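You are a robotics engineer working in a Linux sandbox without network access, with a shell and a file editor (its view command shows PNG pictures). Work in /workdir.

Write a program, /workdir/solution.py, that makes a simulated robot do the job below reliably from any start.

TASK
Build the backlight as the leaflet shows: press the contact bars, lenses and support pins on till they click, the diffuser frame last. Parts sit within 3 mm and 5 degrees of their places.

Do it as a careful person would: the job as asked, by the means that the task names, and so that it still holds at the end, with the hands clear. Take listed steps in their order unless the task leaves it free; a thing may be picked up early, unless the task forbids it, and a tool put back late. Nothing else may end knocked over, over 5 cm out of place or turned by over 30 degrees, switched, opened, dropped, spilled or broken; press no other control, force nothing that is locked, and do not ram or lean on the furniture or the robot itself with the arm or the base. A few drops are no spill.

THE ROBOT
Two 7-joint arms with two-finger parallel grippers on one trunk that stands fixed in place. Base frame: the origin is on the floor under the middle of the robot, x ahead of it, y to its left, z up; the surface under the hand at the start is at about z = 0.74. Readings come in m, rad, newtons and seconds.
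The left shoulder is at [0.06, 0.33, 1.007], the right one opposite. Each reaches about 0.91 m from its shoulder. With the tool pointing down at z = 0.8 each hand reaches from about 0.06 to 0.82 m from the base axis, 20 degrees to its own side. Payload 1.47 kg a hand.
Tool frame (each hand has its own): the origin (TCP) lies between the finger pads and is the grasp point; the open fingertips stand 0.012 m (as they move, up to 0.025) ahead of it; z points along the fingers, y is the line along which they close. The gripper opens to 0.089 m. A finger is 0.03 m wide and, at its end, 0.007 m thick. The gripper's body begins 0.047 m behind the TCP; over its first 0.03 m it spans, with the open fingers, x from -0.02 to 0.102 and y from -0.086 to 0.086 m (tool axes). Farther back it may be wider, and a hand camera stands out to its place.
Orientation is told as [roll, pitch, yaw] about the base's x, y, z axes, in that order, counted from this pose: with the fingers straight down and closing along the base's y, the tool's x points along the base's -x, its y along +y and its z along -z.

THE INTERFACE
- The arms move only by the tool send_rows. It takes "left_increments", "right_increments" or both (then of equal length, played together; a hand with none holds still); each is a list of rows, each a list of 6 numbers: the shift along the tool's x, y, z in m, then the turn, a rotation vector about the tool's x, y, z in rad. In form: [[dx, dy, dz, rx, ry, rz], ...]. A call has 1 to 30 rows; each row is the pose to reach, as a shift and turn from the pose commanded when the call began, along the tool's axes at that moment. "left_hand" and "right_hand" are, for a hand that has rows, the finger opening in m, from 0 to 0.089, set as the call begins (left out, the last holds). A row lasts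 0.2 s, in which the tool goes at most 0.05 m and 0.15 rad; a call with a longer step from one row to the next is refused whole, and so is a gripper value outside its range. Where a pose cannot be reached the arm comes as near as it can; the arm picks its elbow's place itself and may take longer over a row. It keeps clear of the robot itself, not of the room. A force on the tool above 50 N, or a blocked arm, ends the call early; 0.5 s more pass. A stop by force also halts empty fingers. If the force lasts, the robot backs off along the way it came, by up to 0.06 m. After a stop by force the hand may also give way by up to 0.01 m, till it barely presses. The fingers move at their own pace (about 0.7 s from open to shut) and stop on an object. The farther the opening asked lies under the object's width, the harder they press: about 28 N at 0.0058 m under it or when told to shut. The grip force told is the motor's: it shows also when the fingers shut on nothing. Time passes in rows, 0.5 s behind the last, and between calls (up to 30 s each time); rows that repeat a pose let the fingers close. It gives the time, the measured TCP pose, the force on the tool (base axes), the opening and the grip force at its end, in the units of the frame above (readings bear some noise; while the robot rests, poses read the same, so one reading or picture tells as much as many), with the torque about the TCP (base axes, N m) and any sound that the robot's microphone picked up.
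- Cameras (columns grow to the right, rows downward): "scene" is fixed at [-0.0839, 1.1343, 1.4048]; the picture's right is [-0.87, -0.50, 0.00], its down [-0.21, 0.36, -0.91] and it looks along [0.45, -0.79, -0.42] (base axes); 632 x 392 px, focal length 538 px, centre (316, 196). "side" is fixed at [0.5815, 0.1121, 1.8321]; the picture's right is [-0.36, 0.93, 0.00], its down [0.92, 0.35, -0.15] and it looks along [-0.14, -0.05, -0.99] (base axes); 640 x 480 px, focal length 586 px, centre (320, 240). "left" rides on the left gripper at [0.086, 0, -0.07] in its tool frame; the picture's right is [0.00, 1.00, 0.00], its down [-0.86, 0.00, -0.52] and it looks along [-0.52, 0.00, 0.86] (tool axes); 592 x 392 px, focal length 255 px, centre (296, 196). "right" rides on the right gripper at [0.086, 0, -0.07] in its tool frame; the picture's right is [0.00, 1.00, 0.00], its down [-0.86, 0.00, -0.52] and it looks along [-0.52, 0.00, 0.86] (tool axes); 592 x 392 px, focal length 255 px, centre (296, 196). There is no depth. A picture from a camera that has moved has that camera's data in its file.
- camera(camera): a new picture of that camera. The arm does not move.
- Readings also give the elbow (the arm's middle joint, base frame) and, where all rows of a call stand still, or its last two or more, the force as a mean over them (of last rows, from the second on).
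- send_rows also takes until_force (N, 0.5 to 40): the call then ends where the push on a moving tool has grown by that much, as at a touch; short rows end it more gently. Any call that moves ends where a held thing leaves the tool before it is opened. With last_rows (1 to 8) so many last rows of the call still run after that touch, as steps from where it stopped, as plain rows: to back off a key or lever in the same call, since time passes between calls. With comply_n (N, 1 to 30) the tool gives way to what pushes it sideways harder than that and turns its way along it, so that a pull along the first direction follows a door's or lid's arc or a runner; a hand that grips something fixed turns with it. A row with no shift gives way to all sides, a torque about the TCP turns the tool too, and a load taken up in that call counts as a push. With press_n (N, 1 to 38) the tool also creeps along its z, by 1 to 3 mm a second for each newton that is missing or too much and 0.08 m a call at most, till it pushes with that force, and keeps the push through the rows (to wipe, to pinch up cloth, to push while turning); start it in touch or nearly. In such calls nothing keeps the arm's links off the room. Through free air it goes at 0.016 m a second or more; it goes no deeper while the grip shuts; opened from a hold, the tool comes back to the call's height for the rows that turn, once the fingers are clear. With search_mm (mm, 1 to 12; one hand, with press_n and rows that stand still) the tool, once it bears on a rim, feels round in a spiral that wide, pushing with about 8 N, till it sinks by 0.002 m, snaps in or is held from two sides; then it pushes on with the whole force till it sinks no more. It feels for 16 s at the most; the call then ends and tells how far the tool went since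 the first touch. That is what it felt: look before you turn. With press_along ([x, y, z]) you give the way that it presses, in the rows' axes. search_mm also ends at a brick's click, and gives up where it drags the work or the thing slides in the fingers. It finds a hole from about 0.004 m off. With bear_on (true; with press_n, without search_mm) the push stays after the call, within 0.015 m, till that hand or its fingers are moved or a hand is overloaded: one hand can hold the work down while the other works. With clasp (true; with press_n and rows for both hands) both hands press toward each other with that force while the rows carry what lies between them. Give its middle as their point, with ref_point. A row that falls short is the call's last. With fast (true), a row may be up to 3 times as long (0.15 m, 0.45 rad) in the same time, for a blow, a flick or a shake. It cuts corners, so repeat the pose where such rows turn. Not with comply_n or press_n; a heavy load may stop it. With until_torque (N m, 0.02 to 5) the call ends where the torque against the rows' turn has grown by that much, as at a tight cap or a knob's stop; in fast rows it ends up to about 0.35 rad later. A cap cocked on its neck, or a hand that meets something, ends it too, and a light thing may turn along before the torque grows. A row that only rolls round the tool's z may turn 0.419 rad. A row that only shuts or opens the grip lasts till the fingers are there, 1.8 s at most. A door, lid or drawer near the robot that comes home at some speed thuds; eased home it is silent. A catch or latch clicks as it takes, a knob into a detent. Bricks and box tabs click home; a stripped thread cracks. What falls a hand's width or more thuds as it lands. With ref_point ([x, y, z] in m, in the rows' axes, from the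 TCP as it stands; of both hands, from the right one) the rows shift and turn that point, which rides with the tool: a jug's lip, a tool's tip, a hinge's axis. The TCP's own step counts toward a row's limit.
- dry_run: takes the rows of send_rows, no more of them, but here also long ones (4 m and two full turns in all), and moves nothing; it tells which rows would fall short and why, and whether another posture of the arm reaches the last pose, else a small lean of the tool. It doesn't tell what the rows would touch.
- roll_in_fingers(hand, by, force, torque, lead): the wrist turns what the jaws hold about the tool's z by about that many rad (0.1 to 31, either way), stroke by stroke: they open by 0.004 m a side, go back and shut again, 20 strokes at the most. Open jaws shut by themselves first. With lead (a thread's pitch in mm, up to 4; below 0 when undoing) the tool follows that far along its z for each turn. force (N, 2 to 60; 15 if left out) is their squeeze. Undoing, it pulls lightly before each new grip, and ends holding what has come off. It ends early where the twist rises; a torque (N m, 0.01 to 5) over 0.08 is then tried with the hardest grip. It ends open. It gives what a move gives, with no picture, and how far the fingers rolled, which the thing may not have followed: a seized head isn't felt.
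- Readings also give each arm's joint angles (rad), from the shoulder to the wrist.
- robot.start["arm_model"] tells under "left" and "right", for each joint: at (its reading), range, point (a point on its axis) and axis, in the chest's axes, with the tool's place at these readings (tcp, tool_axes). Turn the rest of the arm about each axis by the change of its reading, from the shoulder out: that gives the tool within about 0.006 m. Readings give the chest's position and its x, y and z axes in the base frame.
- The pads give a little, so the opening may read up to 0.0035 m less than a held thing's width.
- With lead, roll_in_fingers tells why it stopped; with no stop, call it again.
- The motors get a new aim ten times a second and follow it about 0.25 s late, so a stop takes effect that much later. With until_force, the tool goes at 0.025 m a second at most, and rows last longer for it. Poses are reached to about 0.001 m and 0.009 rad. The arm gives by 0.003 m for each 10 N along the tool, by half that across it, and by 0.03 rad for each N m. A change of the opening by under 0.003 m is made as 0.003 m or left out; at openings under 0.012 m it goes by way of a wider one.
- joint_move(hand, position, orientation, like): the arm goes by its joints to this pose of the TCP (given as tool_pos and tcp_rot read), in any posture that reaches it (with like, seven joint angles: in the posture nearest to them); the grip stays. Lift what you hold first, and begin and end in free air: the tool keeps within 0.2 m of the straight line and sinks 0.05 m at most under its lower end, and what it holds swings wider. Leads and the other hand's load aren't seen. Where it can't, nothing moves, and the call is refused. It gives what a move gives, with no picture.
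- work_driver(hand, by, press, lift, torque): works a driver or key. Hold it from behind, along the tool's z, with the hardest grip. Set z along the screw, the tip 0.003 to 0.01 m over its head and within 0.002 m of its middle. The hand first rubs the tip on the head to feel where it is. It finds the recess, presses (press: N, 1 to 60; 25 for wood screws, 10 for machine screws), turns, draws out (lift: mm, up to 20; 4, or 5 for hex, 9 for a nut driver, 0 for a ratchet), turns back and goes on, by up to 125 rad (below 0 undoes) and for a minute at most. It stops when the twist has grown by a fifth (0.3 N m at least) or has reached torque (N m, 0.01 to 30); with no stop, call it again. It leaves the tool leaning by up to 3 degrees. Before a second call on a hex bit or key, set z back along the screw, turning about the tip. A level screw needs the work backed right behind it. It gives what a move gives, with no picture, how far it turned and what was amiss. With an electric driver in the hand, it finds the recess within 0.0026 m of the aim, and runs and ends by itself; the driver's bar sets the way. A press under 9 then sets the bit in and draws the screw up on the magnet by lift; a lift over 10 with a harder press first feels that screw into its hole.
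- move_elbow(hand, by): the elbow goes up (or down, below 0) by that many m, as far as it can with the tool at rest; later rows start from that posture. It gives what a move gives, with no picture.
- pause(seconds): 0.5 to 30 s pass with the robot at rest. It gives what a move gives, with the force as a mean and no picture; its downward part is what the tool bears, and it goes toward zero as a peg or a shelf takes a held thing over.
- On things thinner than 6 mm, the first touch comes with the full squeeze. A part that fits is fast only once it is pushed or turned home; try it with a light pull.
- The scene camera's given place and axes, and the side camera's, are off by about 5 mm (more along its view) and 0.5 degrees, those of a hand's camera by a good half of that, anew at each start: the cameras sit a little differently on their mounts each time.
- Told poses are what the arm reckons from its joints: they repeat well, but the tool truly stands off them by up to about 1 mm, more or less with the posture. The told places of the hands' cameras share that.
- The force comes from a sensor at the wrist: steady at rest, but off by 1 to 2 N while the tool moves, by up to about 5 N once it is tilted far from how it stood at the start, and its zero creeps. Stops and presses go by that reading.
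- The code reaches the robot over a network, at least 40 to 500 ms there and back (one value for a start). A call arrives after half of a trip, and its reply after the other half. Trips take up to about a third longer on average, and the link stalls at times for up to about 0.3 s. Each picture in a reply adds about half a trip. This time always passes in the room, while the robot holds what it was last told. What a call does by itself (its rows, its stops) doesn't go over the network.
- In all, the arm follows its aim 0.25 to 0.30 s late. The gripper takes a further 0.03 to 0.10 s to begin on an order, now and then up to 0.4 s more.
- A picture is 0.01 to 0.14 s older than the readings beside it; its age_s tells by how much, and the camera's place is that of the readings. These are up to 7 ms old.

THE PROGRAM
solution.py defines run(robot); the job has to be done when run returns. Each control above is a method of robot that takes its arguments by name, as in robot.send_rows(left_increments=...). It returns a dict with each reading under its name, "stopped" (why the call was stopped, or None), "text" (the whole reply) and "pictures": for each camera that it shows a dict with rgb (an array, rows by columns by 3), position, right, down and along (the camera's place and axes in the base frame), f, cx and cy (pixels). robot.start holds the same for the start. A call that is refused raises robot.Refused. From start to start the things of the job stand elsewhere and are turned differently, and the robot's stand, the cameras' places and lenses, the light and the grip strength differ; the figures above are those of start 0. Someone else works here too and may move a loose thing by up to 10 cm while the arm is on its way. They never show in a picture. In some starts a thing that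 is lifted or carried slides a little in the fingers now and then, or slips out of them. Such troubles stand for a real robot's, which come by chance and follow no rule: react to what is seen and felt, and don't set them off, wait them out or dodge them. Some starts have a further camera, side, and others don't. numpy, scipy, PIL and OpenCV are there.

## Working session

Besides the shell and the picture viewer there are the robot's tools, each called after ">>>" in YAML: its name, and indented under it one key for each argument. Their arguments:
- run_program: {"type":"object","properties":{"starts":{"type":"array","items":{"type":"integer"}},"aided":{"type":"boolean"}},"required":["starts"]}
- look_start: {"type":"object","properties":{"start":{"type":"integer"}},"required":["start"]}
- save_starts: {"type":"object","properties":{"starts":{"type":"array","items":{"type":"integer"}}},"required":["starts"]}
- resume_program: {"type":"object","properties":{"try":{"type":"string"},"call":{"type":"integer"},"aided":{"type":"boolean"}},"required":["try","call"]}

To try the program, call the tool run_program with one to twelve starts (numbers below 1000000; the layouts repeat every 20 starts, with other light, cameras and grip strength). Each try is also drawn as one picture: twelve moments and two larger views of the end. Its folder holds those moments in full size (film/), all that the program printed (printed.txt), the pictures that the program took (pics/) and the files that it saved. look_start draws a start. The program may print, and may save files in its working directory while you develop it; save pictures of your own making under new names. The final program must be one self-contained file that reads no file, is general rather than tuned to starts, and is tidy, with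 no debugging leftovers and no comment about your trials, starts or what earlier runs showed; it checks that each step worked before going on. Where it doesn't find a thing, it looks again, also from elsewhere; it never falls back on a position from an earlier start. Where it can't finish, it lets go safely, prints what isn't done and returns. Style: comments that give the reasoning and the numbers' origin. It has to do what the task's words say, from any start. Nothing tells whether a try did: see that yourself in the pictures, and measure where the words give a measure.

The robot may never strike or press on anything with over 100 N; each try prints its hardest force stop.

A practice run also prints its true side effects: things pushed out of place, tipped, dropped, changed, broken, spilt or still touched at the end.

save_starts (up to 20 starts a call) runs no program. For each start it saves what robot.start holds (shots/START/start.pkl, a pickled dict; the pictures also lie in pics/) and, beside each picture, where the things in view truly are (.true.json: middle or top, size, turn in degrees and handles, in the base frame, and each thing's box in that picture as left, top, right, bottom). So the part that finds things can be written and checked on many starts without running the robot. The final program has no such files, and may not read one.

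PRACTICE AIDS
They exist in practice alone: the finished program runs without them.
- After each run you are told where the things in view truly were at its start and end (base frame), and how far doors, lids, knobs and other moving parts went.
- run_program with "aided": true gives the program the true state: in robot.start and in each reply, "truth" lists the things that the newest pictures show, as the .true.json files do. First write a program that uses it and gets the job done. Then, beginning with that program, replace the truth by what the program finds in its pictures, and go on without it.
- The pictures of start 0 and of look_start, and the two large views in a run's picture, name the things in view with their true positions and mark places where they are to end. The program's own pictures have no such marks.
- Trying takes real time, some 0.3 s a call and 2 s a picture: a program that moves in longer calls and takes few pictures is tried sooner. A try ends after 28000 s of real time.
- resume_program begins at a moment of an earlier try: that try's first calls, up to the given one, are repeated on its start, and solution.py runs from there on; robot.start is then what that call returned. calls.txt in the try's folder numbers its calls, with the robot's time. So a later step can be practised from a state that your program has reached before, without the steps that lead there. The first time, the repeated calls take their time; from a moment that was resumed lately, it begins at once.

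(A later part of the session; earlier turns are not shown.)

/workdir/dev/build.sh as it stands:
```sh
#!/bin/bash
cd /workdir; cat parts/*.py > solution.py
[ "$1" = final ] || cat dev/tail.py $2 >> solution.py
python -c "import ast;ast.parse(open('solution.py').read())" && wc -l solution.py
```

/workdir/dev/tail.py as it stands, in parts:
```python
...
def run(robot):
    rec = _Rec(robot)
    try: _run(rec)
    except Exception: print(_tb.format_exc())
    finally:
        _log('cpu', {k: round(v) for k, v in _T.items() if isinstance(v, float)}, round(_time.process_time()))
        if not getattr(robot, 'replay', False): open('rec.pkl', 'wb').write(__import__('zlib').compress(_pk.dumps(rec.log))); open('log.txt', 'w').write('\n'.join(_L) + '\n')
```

>>> run_program:
  starts: [29]

```text
start 29: the program ran to its end; ended at 91 s after 98 calls; force stops 0; side effects: none; picture: runs/012_start29/film.png
truly, at the start (base frame, m): led strip middle [0.406, 0.005, 0.761], turned -90.0 degrees; led strip middle [0.454, 0.005, 0.761], turned -90.0 degrees; led lens middle [0.573, -0.195, 0.754], turned -90.0 degrees; led lens middle [0.573, -0.25, 0.754], turned -90.0 degrees; led lens middle [0.573, -0.305, 0.754], turned -90.0 degrees; led lens middle [0.715, -0.103, 0.744], turned 176.0 degrees; led lens middle [0.66, -0.253, 0.754], turned -11.0 degrees; led lens middle [0.628, -0.305, 0.754], turned -90.0 degrees; support pin middle [0.503, -0.21, 0.759], turned -90.0 degrees; contact bar middle [0.424, 0.399, 0.755], turned -100.0 degrees; support pin middle [0.399, -0.283, 0.757], turned -152.0 degrees; contact bar middle [0.43, 0.255, 0.755], turned -90.0 degrees; diffuser frame middle [0.583, 0.293, 0.761], turned -90.0 degrees; backlight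 pan middle [0.573, 0.005, 0.764], turned -90.0 degrees; backlight work board middle [0.528, 0.025, 0.766], turned -90.0 degrees
truly, at the end (base frame, m): led strip middle [0.406, 0.005, 0.761], turned -90.0 degrees; led strip middle [0.454, 0.005, 0.761], turned -90.0 degrees; led lens middle [0.573, -0.195, 0.754], turned -90.0 degrees; led lens middle [0.573, -0.25, 0.754], turned -90.0 degrees; led lens middle [0.573, -0.305, 0.754], turned -90.0 degrees; led lens middle [0.715, -0.103, 0.744], turned 176.0 degrees; led lens middle [0.66, -0.253, 0.754], turned -11.0 degrees; led lens middle [0.628, -0.305, 0.754], turned -90.0 degrees; support pin middle [0.503, -0.21, 0.759], turned -90.0 degrees; contact bar middle [0.424, 0.399, 0.755], turned -100.0 degrees; support pin middle [0.399, -0.283, 0.757], turned -152.0 degrees; contact bar middle [0.43, 0.255, 0.755], turned -90.0 degrees; diffuser frame middle [0.583, 0.293, 0.761], turned -90.0 degrees; backlight pan middle [0.573, 0.005, 0.764], turned -90.0 degrees; backlight work board middle [0.528, 0.025, 0.766], turned -90.0 degrees; backlight leaflet middle [0.838, 0.068, 0.873], turned -94.0 degrees
[98 p39 90s] The backlight is built.
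```

```bash
cd /workdir; ls runs/012*; cut -d']' -f2- runs/012*/log.txt | sed 's/, / /g'
```

```text
calls.txt
film
film.png
pics
printed.txt
solution.pycut: 'runs/012*/log.txt': No such file or directory
```

```bash
cd /workdir; sed -i "s/if not getattr(robot, 'replay', False)/if type(robot).__name__ != 'Replay'/" dev/tail.py; dev/build.sh dev dev/x1.py
```

```text
1860 solution.py
```

>>> run_program:
  starts: [29]
  aided: true

```text
start 29: the program ran to its end; ended at 91 s after 98 calls; force stops 0; side effects: none; picture: runs/013_start29/film.png
truly, at the start (base frame, m): led strip middle [0.406, 0.005, 0.761], turned -90.0 degrees; led strip middle [0.454, 0.005, 0.761], turned -90.0 degrees; led lens middle [0.573, -0.195, 0.754], turned -90.0 degrees; led lens middle [0.573, -0.25, 0.754], turned -90.0 degrees; led lens middle [0.573, -0.305, 0.754], turned -90.0 degrees; led lens middle [0.715, -0.103, 0.744], turned 176.0 degrees; led lens middle [0.66, -0.253, 0.754], turned -11.0 degrees; led lens middle [0.628, -0.305, 0.754], turned -90.0 degrees; support pin middle [0.503, -0.21, 0.759], turned -90.0 degrees; contact bar middle [0.424, 0.399, 0.755], turned -100.0 degrees; support pin middle [0.399, -0.283, 0.757], turned -152.0 degrees; contact bar middle [0.43, 0.255, 0.755], turned -90.0 degrees; diffuser frame middle [0.583, 0.293, 0.761], turned -90.0 degrees; backlight pan middle [0.573, 0.005, 0.764], turned -90.0 degrees; backlight work board middle [0.528, 0.025, 0.766], turned -90.0 degrees
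truly, at the end (base frame, m): led strip middle [0.406, 0.005, 0.761], turned -90.0 degrees; led strip middle [0.454, 0.005, 0.761], turned -90.0 degrees; led lens middle [0.573, -0.195, 0.754], turned -90.0 degrees; led lens middle [0.573, -0.25, 0.754], turned -90.0 degrees; led lens middle [0.573, -0.305, 0.754], turned -90.0 degrees; led lens middle [0.715, -0.103, 0.744], turned 176.0 degrees; led lens middle [0.66, -0.253, 0.754], turned -11.0 degrees; led lens middle [0.628, -0.305, 0.754], turned -90.0 degrees; support pin middle [0.503, -0.21, 0.759], turned -90.0 degrees; contact bar middle [0.424, 0.399, 0.755], turned -100.0 degrees; support pin middle [0.399, -0.283, 0.757], turned -152.0 degrees; contact bar middle [0.43, 0.255, 0.755], turned -90.0 degrees; diffuser frame middle [0.583, 0.293, 0.761], turned -90.0 degrees; backlight pan middle [0.573, 0.005, 0.764], turned -90.0 degrees; backlight work board middle [0.528, 0.025, 0.766], turned -90.0 degrees; backlight leaflet middle [0.838, 0.068, 0.873], turned -94.0 degrees
[98 p39 90s] The backlight is built.
```

```bash
cd /workdir; ls runs/013*; cut -d']' -f2- runs/013*/log.txt | sed 's/, / /g' | grep -v pause
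```

```text
calls.txt
film
film.png
log.txt
pics
printed.txt
rec.pkl
solution.py
 far aim [470.0 -100.0 860.0] end [-0.7 0.9 0.0 0.2 0.2 0.1] cam [-0.7 1.0 1.2] p.5 [-0.6 0.5 0.4] p1.5 [-0.6 0.5 0.4 0.3 0.2 -0.1] cam [-0.8 0.8 1.3 0.2 0.2 -0.0]
 down aim [470.0 -100.0 850.0] end [-0.6 0.4 0.7 -0.2 -0.1 0.1] cam [-0.9 0.6 1.6] p.5 [-0.6 0.3 0.9] p1.5 [-0.6 0.3 0.9 -0.2 -0.1 -0.1] cam [-0.9 0.6 1.8 -0.2 -0.1 0.0]
 down aim [470.0 -100.0 840.0] end [-0.3 0.8 1.0 -0.2 -0.1 -0.1] cam [-0.6 0.8 1.6] p.5 [-0.4 0.8 1.0] p1.5 [-0.4 0.8 1.0 -0.2 -0.1 -0.1] cam [-0.5 0.8 1.8 -0.2 -0.1 0.0]
 down aim [470.0 -100.0 830.0] end [-0.6 0.0 0.9 -0.2 -0.0 -0.1] cam [-0.9 0.4 1.8] p.5 [-0.7 0.4 1.1] p1.5 [-0.7 0.3 1.1 -0.2 -0.1 -0.1] cam [-0.9 0.6 2.0 -0.2 -0.0 -0.0]
 same aim [470.0 -100.0 830.0] end [-0.7 0.3 1.1 -0.2 -0.1 -0.1] cam [-0.9 0.6 2.0] p.5 [-0.7 0.3 1.1] p1.5 [-0.7 0.4 1.1 -0.2 -0.1 -0.1] cam [-0.9 0.6 2.0 -0.2 -0.0 -0.0]
 same aim [470.0 -100.0 830.0] end [-0.7 0.3 1.1 -0.2 -0.1 -0.1] cam [-0.9 0.6 2.0] p.5 [-0.7 0.3 1.1] p1.5 [-0.7 0.3 1.1 -0.2 -0.1 -0.1] cam [-0.9 0.6 2.0 -0.2 -0.0 -0.0]
 same aim [470.0 -100.0 830.0] end [-0.7 0.3 1.1 -0.2 -0.1 -0.1] cam [-0.9 0.6 2.0] p.5 [-0.7 0.3 1.1] p1.5 [-0.7 0.3 1.1 -0.2 -0.1 -0.1] cam [-0.9 0.6 2.0 -0.2 -0.0 -0.0]
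 x.3 aim [470.3 -100.0 830.0] end [-1.0 0.3 1.1 -0.2 -0.1 -0.1] cam [-1.2 0.6 2.0] p.5 [-1.0 0.3 1.1] p1.5 [-1.0 0.4 1.1 -0.2 -0.1 -0.1] cam [-1.2 0.6 2.0 -0.2 -0.0 -0.0]
 x.3 aim [470.6 -100.0 830.0] end [-0.5 1.0 1.1 -0.1 -0.1 -0.1] cam [-0.7 1.3 2.0] p.5 [-0.6 0.9 1.0] p1.5 [-0.6 0.9 1.0 -0.2 -0.1 -0.1] cam [-0.8 1.2 1.9 -0.2 -0.0 0.0]
 x.3 aim [470.9 -100.0 830.0] end [-0.9 0.9 1.0 -0.2 -0.1 -0.1] cam [-1.1 1.2 1.9] p.5 [-0.9 0.9 1.0] p1.5 [-0.9 0.9 1.0 -0.2 -0.1 -0.1] cam [-1.1 1.2 1.9 -0.2 -0.0 0.0]
 x.3 aim [471.2 -100.0 830.0] end [-0.6 0.2 1.1 -0.2 -0.1 -0.1] cam [-0.8 0.4 2.1] p.5 [-0.7 0.3 1.1] p1.5 [-0.7 0.3 1.1 -0.2 -0.1 -0.1] cam [-0.8 0.5 2.1 -0.2 -0.0 -0.0]
 x.3 aim [471.5 -100.0 830.0] end [-1.0 0.3 1.1 -0.2 -0.1 -0.1] cam [-1.2 0.5 2.1] p.5 [-1.0 0.3 1.1] p1.5 [-1.0 0.3 1.1 -0.2 -0.1 -0.1] cam [-1.1 0.5 2.1 -0.2 -0.0 -0.0]
 x.3 aim [471.8 -100.0 830.0] end [-0.0 0.7 1.4 -0.2 -0.1 -0.1] cam [-0.4 1.0 2.1] p.5 [-0.1 0.6 1.3] p1.5 [-0.1 0.6 1.3 -0.2 -0.1 -0.1] cam [-0.5 0.9 2.0 -0.2 -0.0 -0.0]
 lower aim [471.8 -100.0 824.0] end [-0.8 0.3 0.2 -0.2 -0.1 0.1] cam [-1.1 0.7 0.9] p.5 [-0.7 0.3 0.4] p1.5 [-0.7 0.3 0.4 -0.2 -0.1 -0.1] cam [-1.0 0.8 1.2 -0.2 -0.1 0.0]
 lower aim [471.8 -100.0 818.0] end [-1.0 0.4 0.7 -0.2 -0.1 -0.1] cam [-1.3 0.6 1.6] p.5 [-0.9 0.5 0.8] p1.5 [-0.9 0.5 0.8 -0.2 -0.1 -0.1] cam [-1.3 0.7 1.7 -0.2 -0.1 0.0]
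 lower aim [471.8 -100.0 812.0] end [-0.6 0.6 0.3 -0.2 -0.1 -0.1] cam [-0.8 0.9 1.1] p.5 [-0.6 0.7 0.5] p1.5 [-0.6 0.7 0.5 -0.2 -0.1 -0.1] cam [-0.9 1.1 1.3 -0.2 -0.1 0.0]
 far aim [550.0 -200.0 860.0] end [-0.6 -0.2 0.3 -0.0 0.2 -0.1] cam [-0.3 -0.1 1.4] p.5 [-0.6 0.2 0.7] p1.5 [-0.5 0.2 0.6 -0.1 0.1 0.1] cam [-0.5 0.6 1.5 -0.1 0.1 0.0]
 far aim [400.0 0.0 840.0] end [-0.7 0.6 0.8 -0.1 -0.4 0.1] cam [-1.5 1.0 1.6] p.5 [-0.8 0.4 0.8] p1.5 [-0.9 0.4 0.8 -0.0 -0.3 -0.1] cam [-1.4 0.7 1.5 -0.1 -0.3 -0.1]
 far+2 aim [550.0 -200.0 860.0] end [-0.2 -0.3 0.2 0.0 0.0 0.2] cam [-0.3 0.0 1.1] p.5 [-0.3 -0.2 0.2] p1.5 [-0.3 -0.2 0.2 0.1 -0.1 0.2] cam [-0.4 0.1 1.2 0.0 0.1 0.2]
 ['stopped' 'text' 'taken' 'truth' 'pictures']
 The backlight is built.
 cpu {'t': 90 'lower': 0} 1
```

```bash
cd /workdir && ls && wc -l parts/* && cat dev/build.sh && cat parts/00_head.py parts/10_geometry.py
```

```text
dev
lst.py
parts
pics
runs
shots
solution.py
start0
   19 parts/00_head.py
  120 parts/10_geometry.py
  211 parts/20_shapes.py
  213 parts/30_vision.py
  349 parts/40_scene.py
  215 parts/50_arm.py
  272 parts/60_plans.py
  370 parts/70_job.py
 1769 total
#!/bin/bash
cd /workdir; cat parts/*.py > solution.py
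[ "$1" = final ] || cat dev/tail.py $2 >> solution.py
python -c "import ast;ast.parse(open('solution.py').read())" && wc -l solution.py
"""Builds the backlight of the leaflet: LED strips, contact bars, lenses, pins, frame.

Every place comes from the hand cameras: a model of a thing's edges is fitted to the pictures.
The pan and the strips first serve as a target to calibrate those cameras. For each seat the
program then finds a loose part, looks at it closely, plans a grip that clears everything
near, measures how the part sits in the fingers, lowers it by touch and presses till it
clicks. A part that lies on its side or back is first stood up on a free patch of the board.

Lengths are metres, but the sizes in the shapes are millimetres. These sizes were measured on
the parts in calibrated pictures; those of the hand are from the robot's description.
"""
import heapq
import itertools
import re
from types import SimpleNamespace

import cv2
import numpy as np
from scipy.spatial.transform import Rotation


# ---------------------------------------------------------------- geometry

MM = 0.001
UP = np.array([0.0, 0.0, 1.0])


def turn(vector):
    """Rotation matrix of a rotation vector."""
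    return Rotation.from_rotvec(np.asarray(vector, float)).as_matrix()


def pose(place=(0, 0, 0), axes=np.eye(3)):
    """4 x 4 matrix of a frame that stands at `place` with these axes."""
    frame = np.eye(4)
    frame[:3, :3], frame[:3, 3] = axes, place
    return frame


def carry(frame, points):
    """Points given in `frame`, in the frame's parent."""
    return np.asarray(points) @ frame[:3, :3].T + frame[:3, 3]


def inverse(frame):
    return pose(-frame[:3, :3].T @ frame[:3, 3], frame[:3, :3].T)


def shifted(frame, shift):
    return pose(frame[:3, 3] + shift, frame[:3, :3])


def twisted(frame, twist):
    """The frame shifted by twist[:3] and turned about its own origin by twist[3:]."""
    return pose(frame[:3, 3] + twist[:3], turn(twist[3:]) @ frame[:3, :3])


def twist_between(start, end):
    """The twist that takes one frame to another."""
    return np.r_[end[:3, 3] - start[:3, 3], Rotation.from_matrix(end[:3, :3] @ start[:3, :3].T).as_rotvec()]


def unit(vectors):
    vectors = np.asarray(vectors, float)
    return vectors / np.maximum(np.linalg.norm(vectors, axis=-1, keepdims=True), 1e-12)


def angle_between(a, b):
    return float(np.arccos(np.clip(unit(a) @ unit(b), -1, 1)))


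def swing(start, end):
    """Rotation vector of the shortest turn that takes one direction to another."""
    axis = np.cross(start, end)
    if np.linalg.norm(axis) < 1e-9:
        axis = np.cross(start, [0.6, 0.8, 0.0])
    return unit(axis) * angle_between(start, end)


def heading(vector):
    return float(np.arctan2(vector[1], vector[0]))


def distance(a, b):
    """Distance between the origins of two frames."""
    return float(np.linalg.norm(a[:3, 3] - b[:3, 3]))


def grid(*ranges):
    """All combinations of the given coordinates, one a row."""
    return np.stack(np.meshgrid(*ranges, indexing="ij"), -1).reshape(-1, len(ranges))


class Boxes:
    """Oriented boxes: what hides things from a camera and what a hand must miss."""

    def __init__(self, groups):
        """groups: pairs of a frame and its boxes, each box [low corner, high corner]."""
        groups = [(frame, boxes) for frame, boxes in groups if len(boxes)]
        self.axes = np.concatenate([np.tile(f[:3, :3], (len(b), 1, 1)) for f, b in groups])
        self.middles = np.concatenate([carry(f, b.mean(1)) for f, b in groups])
        self.halves = np.concatenate([(b[:, 1] - b[:, 0]) / 2 for _, b in groups])

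    def _local(self, points):
        return (points[None] - self.middles[:, None]) @ self.axes

    def _gaps(self, points):
        beyond = np.abs(self._local(points)) - self.halves[:, None]
        return np.linalg.norm(np.maximum(beyond, 0), axis=2) + np.minimum(beyond.max(2), 0)

    def gaps(self, points):
        """Distance from each point to the nearest box (below 0 inside one)."""
        return self._gaps(points).min(0)

    def room(self, frame, boxes, enough):
        """Least gap to the given boxes of a frame, `enough` at most. The gap of two boxes is the
        widest one along the 15 axes that can part them."""
        other = Boxes([(frame, boxes)])
        mine, theirs = np.nonzero(self._gaps(other.middles) < np.linalg.norm(other.halves, axis=1) + enough)
        if not len(mine):
            return enough
        a, b = self.axes[mine].transpose(0, 2, 1), other.axes[theirs].transpose(0, 2, 1)
        ways = np.concatenate([a, b, unit(np.cross(a[:, :, None], b[:, None]).reshape(-1, 9, 3))], 1)
        gaps = (np.abs(ways @ (self.middles[mine] - other.middles[theirs])[..., None])
                - np.abs(ways @ self.axes[mine]) @ self.halves[mine, :, None]
                - np.abs(ways @ other.axes[theirs]) @ other.halves[theirs, :, None])
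        return min(enough, float(gaps.max(1).min()))

    def hide(self, eye, points):
        """For each point: does a box stand between it and the eye?"""
        # The last 1.5 mm of a ray don't count, or a thing would hide its own edges.
        ends = points + 1.5 * MM * unit(eye - points)
        start = self._local(eye[None])
        run = self._local(ends) - start
        run[np.abs(run) < 1e-9] = 1e-9
        low = (-self.halves[:, None] - start) / run
        high = (self.halves[:, None] - start) / run
        enter, leave = np.minimum(low, high).max(2), np.maximum(low, high).min(2)
        return ((enter < leave) & (enter < 1) & (leave > 0)).any(0)
```

```bash
cd /workdir && cat parts/20_shapes.py
```

```text
# ---------------------------------------------------------------- shapes

# How an edge looks: its inner side is brighter or darker, it is a thin dark line, or it is
# any change of colour (a part between the fingers is in their shadow).
BRIGHT, DARK, LINE, ANY = 1, -1, 2, 0


def box(xs, ys, zs):
    return np.array([sorted(xs), sorted(ys), sorted(zs)], float).T * MM


def block(half_x, half_y, low, high, x=0, y=0):
    return box((x - half_x, x + half_x), (y - half_y, y + half_y), (low, high))


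def walls(half_x, half_y, thick, low, high):
    """The four sides of an open box."""
    return ([box((s * half_x, s * (half_x - thick)), (-half_y, half_y), (low, high)) for s in (1, -1)]
            + [box((-half_x, half_x), (s * half_y, s * (half_y - thick)), (low, high)) for s in (1, -1)])


def edge_rows(points, tangents, look, facing):
    """Edge samples: point, tangent (inner side on its left), the direction that the camera has
    to be in for the edge to show (zero: any) and its look."""
    return np.column_stack([points * MM, tangents, facing, np.full(len(points), look)])


def wall_facing(tangents, side):
    """side 1: the edge shows with the wall outside it; -1: with the wall inside it; 0: always."""
    return side * np.cross(tangents, UP) - 0.1 * abs(side) * UP


def rectangle(half_x, half_y, z, look, side=0, x=0, y=0, pitch=5):
    corners = np.array([[1, -1], [1, 1], [-1, 1], [-1, -1], [1, -1]]) * [half_x, half_y] + [x, y]
    rows = []
    for a, b in zip(corners, corners[1:]):
        count = max(2, int(np.linalg.norm(b - a) / pitch))
        share = (np.arange(count)[:, None] + 1) / (count + 1)
        tangents = np.tile(np.r_[unit(b - a), 0], (count, 1))
        points = np.column_stack([a + share * (b - a), np.full(count, z)])
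        rows.append(edge_rows(points, tangents, look, wall_facing(tangents, side)))
    return np.vstack(rows)


def spokes(count):
    angles = (np.arange(count) + 0.5) * 2 * np.pi / count
    return np.column_stack([np.cos(angles), np.sin(angles), np.zeros(count)])


def circle(radius, z, look, side=0, x=0, y=0, count=24):
    tangents = np.cross(UP, spokes(count))
    return edge_rows(radius * spokes(count) + [x, y, z], tangents, look, wall_facing(tangents, side))


def revolved(*profile):
    """Corner points of a convex round body from its (radius, height) profile."""
    return np.vstack([radius * spokes(32) + [0, 0, z] for radius, z in profile]) * MM


def corners_of(one_box):
    return grid(*one_box.T)


class Shape:
    """boxes bound it; edges are its fixed edges; hulls are convex pieces whose outline depends
    on the view. A loose part is gripped across its x axis: there it is `width` thick and has a
    straight wall between the heights `wall`. The fingertips may come down to the height `tips`
    without meeting what lies round its seat."""

    def __init__(self, name, boxes, edges=(), hulls=(), look=ANY, width=0, wall=(0, 0), tips=0, round_part=False):
        self.name, self.boxes, self.hulls, self.look = name, np.array(boxes), hulls, look
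        self.edges = np.vstack(edges) if len(edges) else np.zeros((0, 10))
        self.width, self.wall, self.tips, self.round = width * MM, np.array(wall) * MM, tips * MM, round_part
        self.corners = np.vstack(hulls if round_part else [corners_of(one) for one in self.boxes])


# The pan's frame: origin under its middle on the board, x away from the robot, y along it.
RIB_X, POST_Y, LED_PITCH, STUD_Y, RIB_TOP, STRIP_TOP = 33, 83, 48, 24, 10, 12
RAIL_Y, RAIL_XS, RAIL_TOP = 66.5, (-185, -100), 9
BOARD_XS, BOARD_YS, TABLE_TOP = (-205, 115), (-380, 420), -10
SIDES = (1, -1)

PAN = Shape(
    "pan",
    boxes=walls(70, 120, 2.5, 0, 28) + [block(70, 120, 0, 3)]
    + [block(6, 93, 0, RIB_TOP, x=s * RIB_X) for s in SIDES]
    + [block(7.5, 7.5, 0, RIB_TOP, y=s * STUD_Y) for s in SIDES]
    + [block(2, 2, 0, 15, y=s * STUD_Y) for s in SIDES]
    + [block(1.7, 1.7, 0, 23, s * RIB_X, t * POST_Y) for s in SIDES for t in SIDES],
    edges=[rectangle(70, 120, 28, BRIGHT), rectangle(67.5, 117.5, 28, DARK, side=-1)]
    + [rectangle(6, 93, RIB_TOP, BRIGHT, side=1, x=s * RIB_X) for s in SIDES]
    + [circle(7.5, RIB_TOP, BRIGHT, side=1, y=s * STUD_Y) for s in SIDES])

# What is fixed round the pan, in its frame: table, board, the board's two back walls, the
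# brackets of the pan's nest and the rails that the strips come on.
BENCH = Shape(
    "bench",
    boxes=[block(900, 900, -60, TABLE_TOP), box(BOARD_XS, BOARD_YS, (TABLE_TOP, 0)),
           box((107, 115), (-380, -200), (TABLE_TOP, 42)), box((107, 115), (240, 420), (TABLE_TOP, 42))]
    + [box((s * 70, s * 78), (t * 106, t * 128), (0, 8)) for s in SIDES for t in SIDES]
    + [box((s * 56, s * 78), (t * 120, t * 128), (0, 8)) for s in SIDES for t in SIDES]
    + [box(RAIL_XS, (s * RAIL_Y - 3, s * RAIL_Y + 3), (0, RAIL_TOP)) for s in SIDES])

# The room's wall stands some 0.3 m to the right of the board; the hand stays well off it.
ROOM = np.array([box((-600, 900), (-900, -610), (-100, 900))])

# The leaflet's frame: origin in the middle of its lower edge, z out of the page, x up the page.
LEAFLET = Shape("leaflet", boxes=[box((0, 315), (-210, 210), (-200, 0))],
                edges=[rectangle(157, 210, 0, BRIGHT, x=157, pitch=8)])
LEAFLET_SLOPE, LEAFLET_LIP = np.radians(55.7), -3

# A loose part's frame: origin in the middle of its underside, z up when it stands upright.
STRIP = Shape(
    "LED strip", width=18, wall=(0, 2), tips=-3.5, boxes=[block(9, 95, 0, 2)],
    edges=[rectangle(9, 95, 2, BRIGHT)]
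    + [circle(8.15, 2, LINE, y=k * LED_PITCH)[np.abs(spokes(24)[:, 0]) < 0.8] for k in (-1, 0, 1)])
BAR = Shape("contact bar", width=16, wall=(0, 11), tips=1.5, boxes=[block(8, 46, 0, 11)], look=DARK,
            hulls=[corners_of(block(8, 46, 0, 11))], edges=[rectangle(2.2, 22.2, 11, BRIGHT, pitch=3)])
LENS = Shape("lens", width=18, wall=(0, 5.6), tips=1, round_part=True, boxes=[block(9, 9, 0, 9)],
             hulls=[revolved((9, 0), (9, 5.6), (8, 7.5), (6.4, 8.6), (4, 9))])
PIN = Shape("support pin", width=14, wall=(0, 9), tips=1.5, round_part=True,
            boxes=[block(7, 7, 0, 9), block(3, 3, 9, 17.6)],
            hulls=[revolved((7, 0), (7, 9)), revolved((3.5, 9), (0.7, 17.6))])
FRAME = Shape(
    "diffuser frame", width=8, wall=(11, 22), tips=12.5,
    boxes=walls(74, 124, 7.6, 0, 22) + [block(66, 116, 8, 10.5)],
    edges=[rectangle(74, 124, 22, DARK, side=-1), rectangle(74, 124, 0, DARK, side=1),
           rectangle(66.4, 116.4, 22, BRIGHT, side=1), rectangle(66.4, 116.4, 10.5, BRIGHT, side=-1)])

# Rims that part a flat face (its edge rows and normal) from the wall beside it. The pin's show
# as creases. A lens that shows its underside shows little else: its wall is as grey as the table.
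PIN_RIMS = [(circle(7, 9, ANY, side=1, count=32), UP), (circle(7, 0, ANY, side=1, count=32), -UP)]
LENS_UNDERSIDE = circle(9, 0, BRIGHT, count=40) * [1, 1, 1, -1, -1, -1, 1, 1, 1, 1]


class Thing:
    """A shape at a pose."""

    def __init__(self, shape, frame):
        self.shape, self.frame = shape, frame
        self.seen = False  # whether it has been looked at closely, or only sighted
        self.fresh = False  # whether the robot has just put it there
        self.trouble = 0  # how often no grip was found for it
        self.score = 0  # how well it fitted the picture

    @property
    def middle(self):
        """Middle of its main body (for a pin, without the spike)."""
        return carry(self.frame, self.shape.boxes[0].mean(0) * UP)

    @property
    def axis(self):
        return self.frame[:3, 2]

    @property
    def bottom(self):
        return float(carry(self.frame, self.shape.corners)[:, 2].min())

    @property
    def tilt(self):
        return angle_between(self.axis, UP)

    @property
    def solid(self):
        return self.frame, self.shape.boxes


def seat(shape, x, y, z, yaw=0):
    return Thing(shape, pose(np.array([x, y, z]) * MM, turn(np.radians(yaw) * UP)))


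# The seats in the pan's frame, in the order of the leaflet's steps.
SEATS = ([seat(STRIP, s * RIB_X, 0, RIB_TOP) for s in SIDES]
         + [seat(BAR, 0, s * POST_Y, STRIP_TOP, yaw=90) for s in SIDES]
         + [seat(LENS, s * RIB_X, k * LED_PITCH, STRIP_TOP) for s in SIDES for k in (1, 0, -1)]
         + [seat(PIN, 0, s * STUD_Y, RIB_TOP) for s in SIDES]
         + [seat(FRAME, 0, 0, 20)])


def fingertip(opening):
    """How far the fingertips stand ahead of the TCP: they swing on 55 mm links, from 12 mm
    when open to 25.2 mm at an opening of 18.4 mm."""
    return (25.2 - 55 + np.sqrt(55 ** 2 - (opening / MM / 2 - 9.2) ** 2)) * MM


def hand_boxes(opening, grow=0):
    """The hand in its tool frame: two steps of each finger first, then knuckles, links, body,
    camera and wrist. `grow` widens the fingers outward, in mm."""
    half, tip = opening / MM / 2, fingertip(opening) / MM
    steps = [(15, 7, tip - 17.5, tip + grow), (15, 11.5, tip - 40, tip - 17.5 + grow),
             (17, 18, tip - 55, tip - 40 + grow), (19, 38, -47, tip - 55 + grow)]
    fingers = [box((-wide - grow, wide + grow), (s * half, s * (half + thick + grow)), (back, front))
               for wide, thick, back, front in steps for s in SIDES]
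    return np.array(fingers + [box((-20, 20), (-60, 60), (-77, -47)), box((20, 102), (-25, 25), (-95, -47)),
                               box((-42, 42), (-52, 52), (-150, -77)), block(45, 45, -290, -150)])


def finger_outline(opening):
    """The outline of the open fingers as the hand's own camera sees it, in the tool frame: of
    each finger the pad's far side and end, the tip, and the two steps of its back."""
    lines = [((-13.7, 0, -30), (-13.7, 0, -8)), ((-10, 0, -2.7), (10, 0, -2.7)), ((15, 3, -2.3), (15, 5.5, -2.3)),
             ((15, 7.9, -5), (15, 7.9, -14)), ((15, 9, -23), (15, 9, -33))]
    rows = []
    for (start, end), side in itertools.product(lines, SIDES):
        points = np.linspace(start, end, 3 + int(np.ptp([start, end], axis=0).max() / 2))
        points = (points + np.array([0, opening / 2, fingertip(opening)]) / MM) * [1, side, 1]
        tangents = np.tile(-side * unit(points[-1] - points[0]), (len(points), 1))
        rows.append(edge_rows(points, tangents, DARK, 0 * points))
    return Shape("fingers", hand_boxes(opening)[:2], rows)
```

```bash
cd /workdir && cat parts/30_vision.py
```

```text
# ---------------------------------------------------------------- pictures and edge fits

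# Slope of brightness (its share a pixel) from which on an edge counts as clear; the cameras'
# grain makes about a fifth of this.
CLEAR_EDGE = 0.08


def lookup(image, pixels):
    """Values of the image at pixel positions of shape (rows, columns, 2)."""
    pixels = pixels.astype(np.float32)
    return cv2.remap(image, pixels[..., 0], pixels[..., 1], cv2.INTER_LINEAR, borderMode=cv2.BORDER_REPLICATE)


class View:
    """A hand camera's picture, with the camera's pose and the hand as it stood."""

    def __init__(self, picture, mount, tool, opening):
        self.rgb = np.asarray(picture["rgb"], np.float32)
        u, _, vt = np.linalg.svd(np.column_stack([picture["right"], picture["down"], picture["along"]]))
        self.told = pose(picture["position"], u @ vt)
        self.camera = self.told @ mount
        self.focal, self.centre = picture["f"], np.array([picture["cx"], picture["cy"]]) - 0.5
        self.tool, self.hand = tool, (tool, hand_boxes(opening, grow=1.5)[:8])
        self.fingers = Thing(finger_outline(opening), tool)
        smooth = cv2.GaussianBlur(self.rgb, (0, 0), 0.6)
        self.slopes = [cv2.Sobel(smooth, -1, dx, 1 - dx, ksize=1) / 2 for dx in (1, 0)]
        self.grey_slopes = np.dstack([slope.mean(2) for slope in self.slopes])
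        self.level = cv2.GaussianBlur(self.rgb.mean(2), (0, 0), 2) + 10

    @property
    def eye(self):
        return self.camera[:3, 3]

    def local(self, points):
        return (points - self.eye) @ self.camera[:3, :3]

    def project(self, points):
        local = self.local(points)
        return self.focal * local[..., :2] / np.maximum(local[..., 2:], 1e-3) + self.centre

    def sees(self, points, cover=()):
        """Which points are in the picture, hidden neither by the hand nor by `cover`."""
        inside = (np.abs(self.project(points) - self.centre) < self.centre - 4).all(1)
        if inside.any():
            inside[inside] = ~Boxes([self.hand, *cover]).hide(self.eye, points[inside])
        return inside

    def colours(self, points):
        return lookup(self.rgb, self.project(points)[None])[0]

    def outline(self, thing):
        """Edge rows, in the thing's frame, of the outline of its convex pieces."""
        toward = unit(self.eye - thing.frame[:3, 3]) @ thing.frame[:3, :3]
        if thing.shape is LENS and toward[2] < -0.45:
            return [LENS_UNDERSIDE]
        rings = []
        for hull in thing.shape.hulls:
            pixels = self.project(carry(thing.frame, hull)).astype(np.float32)
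            order = cv2.convexHull(pixels, clockwise=True, returnPoints=False).ravel()
            order = np.r_[order, order[0]]
            rings.append((hull[order], pixels[order]))
        rows = [rim for rim, face in PIN_RIMS if thing.shape is PIN and toward @ face > 0.25]
        for points, pixels in rings:
            run = np.r_[0, np.cumsum(np.linalg.norm(np.diff(pixels, axis=0), axis=1))]
            at = np.linspace(0, run[-1], int(np.clip(run[-1] / 2, 8, 120)), endpoint=False)
            k = np.searchsorted(run, at, side="right") - 1
            share = ((at - run[k]) / (run[k + 1] - run[k]))[:, None]
            samples = points[k] + share * (points[k + 1] - points[k])
            ring = edge_rows(samples / MM, unit(points[k + 1] - points[k]), thing.shape.look, 0 * samples)
            for _, other in rings:
                if other is not pixels:
                    spots = self.project(carry(thing.frame, ring[:, :3]))
                    ring = ring[[cv2.pointPolygonTest(other, tuple(spot), True) < -0.3 for spot in spots]]
            rows.append(ring)
        return rows

    def edges(self, thing, cover=(), shaded=False):
        """The thing's edge samples that should show: points, inward picture normals, looks."""
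        rows = np.vstack([thing.shape.edges, *self.outline(thing)])
        axes = thing.frame[:3, :3]
        points = carry(thing.frame, rows[:, :3])
        shows = np.sum((rows[:, 6:9] @ axes.T) * (self.eye - points), 1) >= 0
        if thing is not self.fingers:
            shows &= self.sees(points, cover if thing.shape.hulls else [*cover, thing.solid])
        rows, points = rows[shows], points[shows]
        along = unit(self.project(points + 1e-4 * rows[:, 3:6] @ axes.T) - self.project(points))
        return points, along[:, ::-1] * [1, -1], np.full(len(rows), ANY) if shaded else rows[:, 9]

    def response(self, pixels, normals, looks):
        """How strongly each sample's edge shows at its row of pixel positions, in grey a pixel."""
        normals = normals[:, None].astype(np.float32)

        def across(where, rows):
            return np.sum(lookup(self.grey_slopes, where) * normals[rows], -1)

        strength = np.zeros(pixels.shape[:2], np.float32)
        step, line, either = np.abs(looks) == 1, looks == LINE, looks == ANY
        if step.any():
            strength[step] = looks[step, None] * across(pixels[step], step)
        if line.any():
            strength[line] = (across(pixels[line] + 0.9 * normals[line], line)
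                              - across(pixels[line] - 0.9 * normals[line], line)) / 2
        if either.any():
            # A change of colour along the edge belongs to some other edge that crosses it.
            right, down = (lookup(slope, pixels[either]) for slope in self.slopes)
            nx, ny = normals[either][..., :1], normals[either][..., 1:]
            strength[either] = (np.sqrt(np.mean((right * nx + down * ny) ** 2, -1))
                                - 0.7 * np.sqrt(np.mean((right * ny - down * nx) ** 2, -1)))
        return strength

    def match(self, points, normals, looks, reach):
        """For each sample: how far (px) along its normal the edge lies, and how clear it is."""
        offsets = np.arange(-reach - 0.5, reach + 0.6, 0.5)
        pixels = self.project(points)[:, None]
        profile = self.response(pixels + offsets[:, None] * normals[:, None], normals, looks)
        profile /= lookup(self.level, pixels)
        before, peak, after = profile[:, :-2], profile[:, 1:-1], profile[:, 2:]
        # Of two edges in reach the nearer one wins, unless it is much weaker.
        worth = np.sqrt(np.maximum(peak, 0)) * np.exp(-0.5 * (offsets[1:-1] / reach) ** 2)
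        worth[(peak < before) | (peak < after)] = 0
        best = np.arange(len(points)), worth.argmax(1)
        bend = np.minimum(before[best] - 2 * peak[best] + after[best], -1e-9)
        fine = np.clip(0.25 * (before[best] - after[best]) / bend, -0.25, 0.25)
        return offsets[1:-1][best[1]] + fine, np.tanh(peak[best] / CLEAR_EDGE) * (worth[best] > 0)


def support(thing, views, cover=(), shaded=False):
    """The share of the thing's edges that the pictures bear out to within about 0.7 px."""
    found = [np.zeros(0)]
    for view in views:
        points, normals, looks = view.edges(thing, cover, shaded)
        if len(points):
            offset, clear = view.match(points, normals, looks, 2)
            found.append(clear * np.exp(-0.5 * (offset / 0.7) ** 2))
    found = np.concatenate(found)
    # A few samples fit anything, so they count as if there were 25 at least.
    return float(found.sum() / max(len(found), 25))


def slide(thing, views, shifts, cover=(), shaded=False):
    """How well the thing's edges lie on the pictures' for each of the given shifts."""
    total, count = np.zeros(len(shifts)), 0
    for view in views:
        points, normals, looks = view.edges(thing, cover, shaded)
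        if len(points):
            every = slice(None, None, 1 + len(points) // 150)
            pixels = view.project(points[every, None] + shifts)
            strength = view.response(pixels, normals[every], looks[every]) / lookup(view.level, pixels)
            total += np.tanh(np.maximum(strength, 0) / (2 * CLEAR_EDGE)).sum(0)
            count += len(pixels)
    return total / max(count, 25)


def freedom(x=0, y=0, z=0, roll=0, pitch=0, yaw=0, axes=np.eye(3)):
    """The ways that a fit may move a thing, as twists of the size that is to be expected:
    shifts (mm) along and turns (degrees) about the given axes."""
    sizes = np.r_[np.array([x, y, z]) * MM, np.radians([roll, pitch, yaw])]
    return (np.kron(np.eye(2), axes.T) * sizes[:, None])[sizes > 0]


def fit(loose, views, cover=(), shaded=False, mount_freedom=np.zeros((0, 6)), reaches=(4, 3, 2, 2)):
    """Moves things (pairs of a thing and its freedom) till their edges lie on the pictures'.
    With mount_freedom the camera's mount, shared by the views, is fitted too; the outline of
    the open fingers, whose place is known, then counts as well."""
    ways = [way for _, way in loose] + [mount_freedom]
    ends = np.cumsum([0] + [len(way) for way in ways])
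    spans = [slice(a, b) for a, b in zip(ends, ends[1:])]
    frames, cameras = [thing.frame for thing, _ in loose], [view.camera for view in views]
    amounts = np.zeros(ends[-1])
    for reach in reaches:
        rows, misses, weights = [], [], []
        for view in views:
            known = [(view.fingers, freedom(), slice(0))] if len(mount_freedom) else []
            for thing, way, span in [(*pair, span) for pair, span in zip(loose, spans)] + known:
                points, normals, looks = view.edges(thing, cover, shaded)
                if not len(points):
                    continue
                miss, clear = view.match(points, normals, looks, reach)
                # Change of the picture position along the normal for a shift of the point.
                local = view.local(points)
                slope = np.column_stack([normals, -np.sum(normals * local[:, :2], 1) / local[:, 2]])
                slope *= view.focal / local[:, 2:]
                world = slope @ view.camera[:3, :3].T
                row = np.zeros((len(points), len(amounts)))
                row[:, span] = np.hstack([world, np.cross(points - thing.frame[:3, 3], world)]) @ way.T
                row[:, spans[-1]] = -np.hstack([slope, np.cross(local, slope)]) @ mount_freedom.T
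                rows.append(row), misses.append(miss), weights.append(clear)
        if not rows:
            return
        rows, misses, weights = np.vstack(rows), np.concatenate(misses), np.concatenate(weights)
        step = np.zeros(len(amounts))
        for _ in range(4):
            # Cauchy weights drop samples that caught some other edge; neighbouring samples
            # err alike, so each counts as if it were 1 px unsure.
            weight = weights / (1 + ((misses - rows @ step) / (0.25 * reach)) ** 2)
            step = np.linalg.solve(rows.T @ (rows * weight[:, None]) + np.eye(len(step)),
                                   rows.T @ (weight * misses) - amounts)
        amounts += step
        for (thing, way), span, frame in zip(loose, spans, frames):
            thing.frame = twisted(frame, amounts[span] @ way)
        for view, camera in zip(views, cameras):
            view.camera = camera @ twisted(np.eye(4), amounts[spans[-1]] @ mount_freedom)


def settle(thing, views, span, way, cover=(), shaded=False):
    """Looks for the thing within `span` of its pose, fits it there and gives the support."""
    steps = np.linspace(-span, span, 2 * int(np.clip(span / MM, 3, 15)) + 1)
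    shifts = grid(steps, steps, [0])
    thing.frame = shifted(thing.frame, shifts[slide(thing, views, shifts, cover, shaded).argmax()])
    fit([(thing, way)], views, cover, shaded)
    return support(thing, views, cover, shaded)
```

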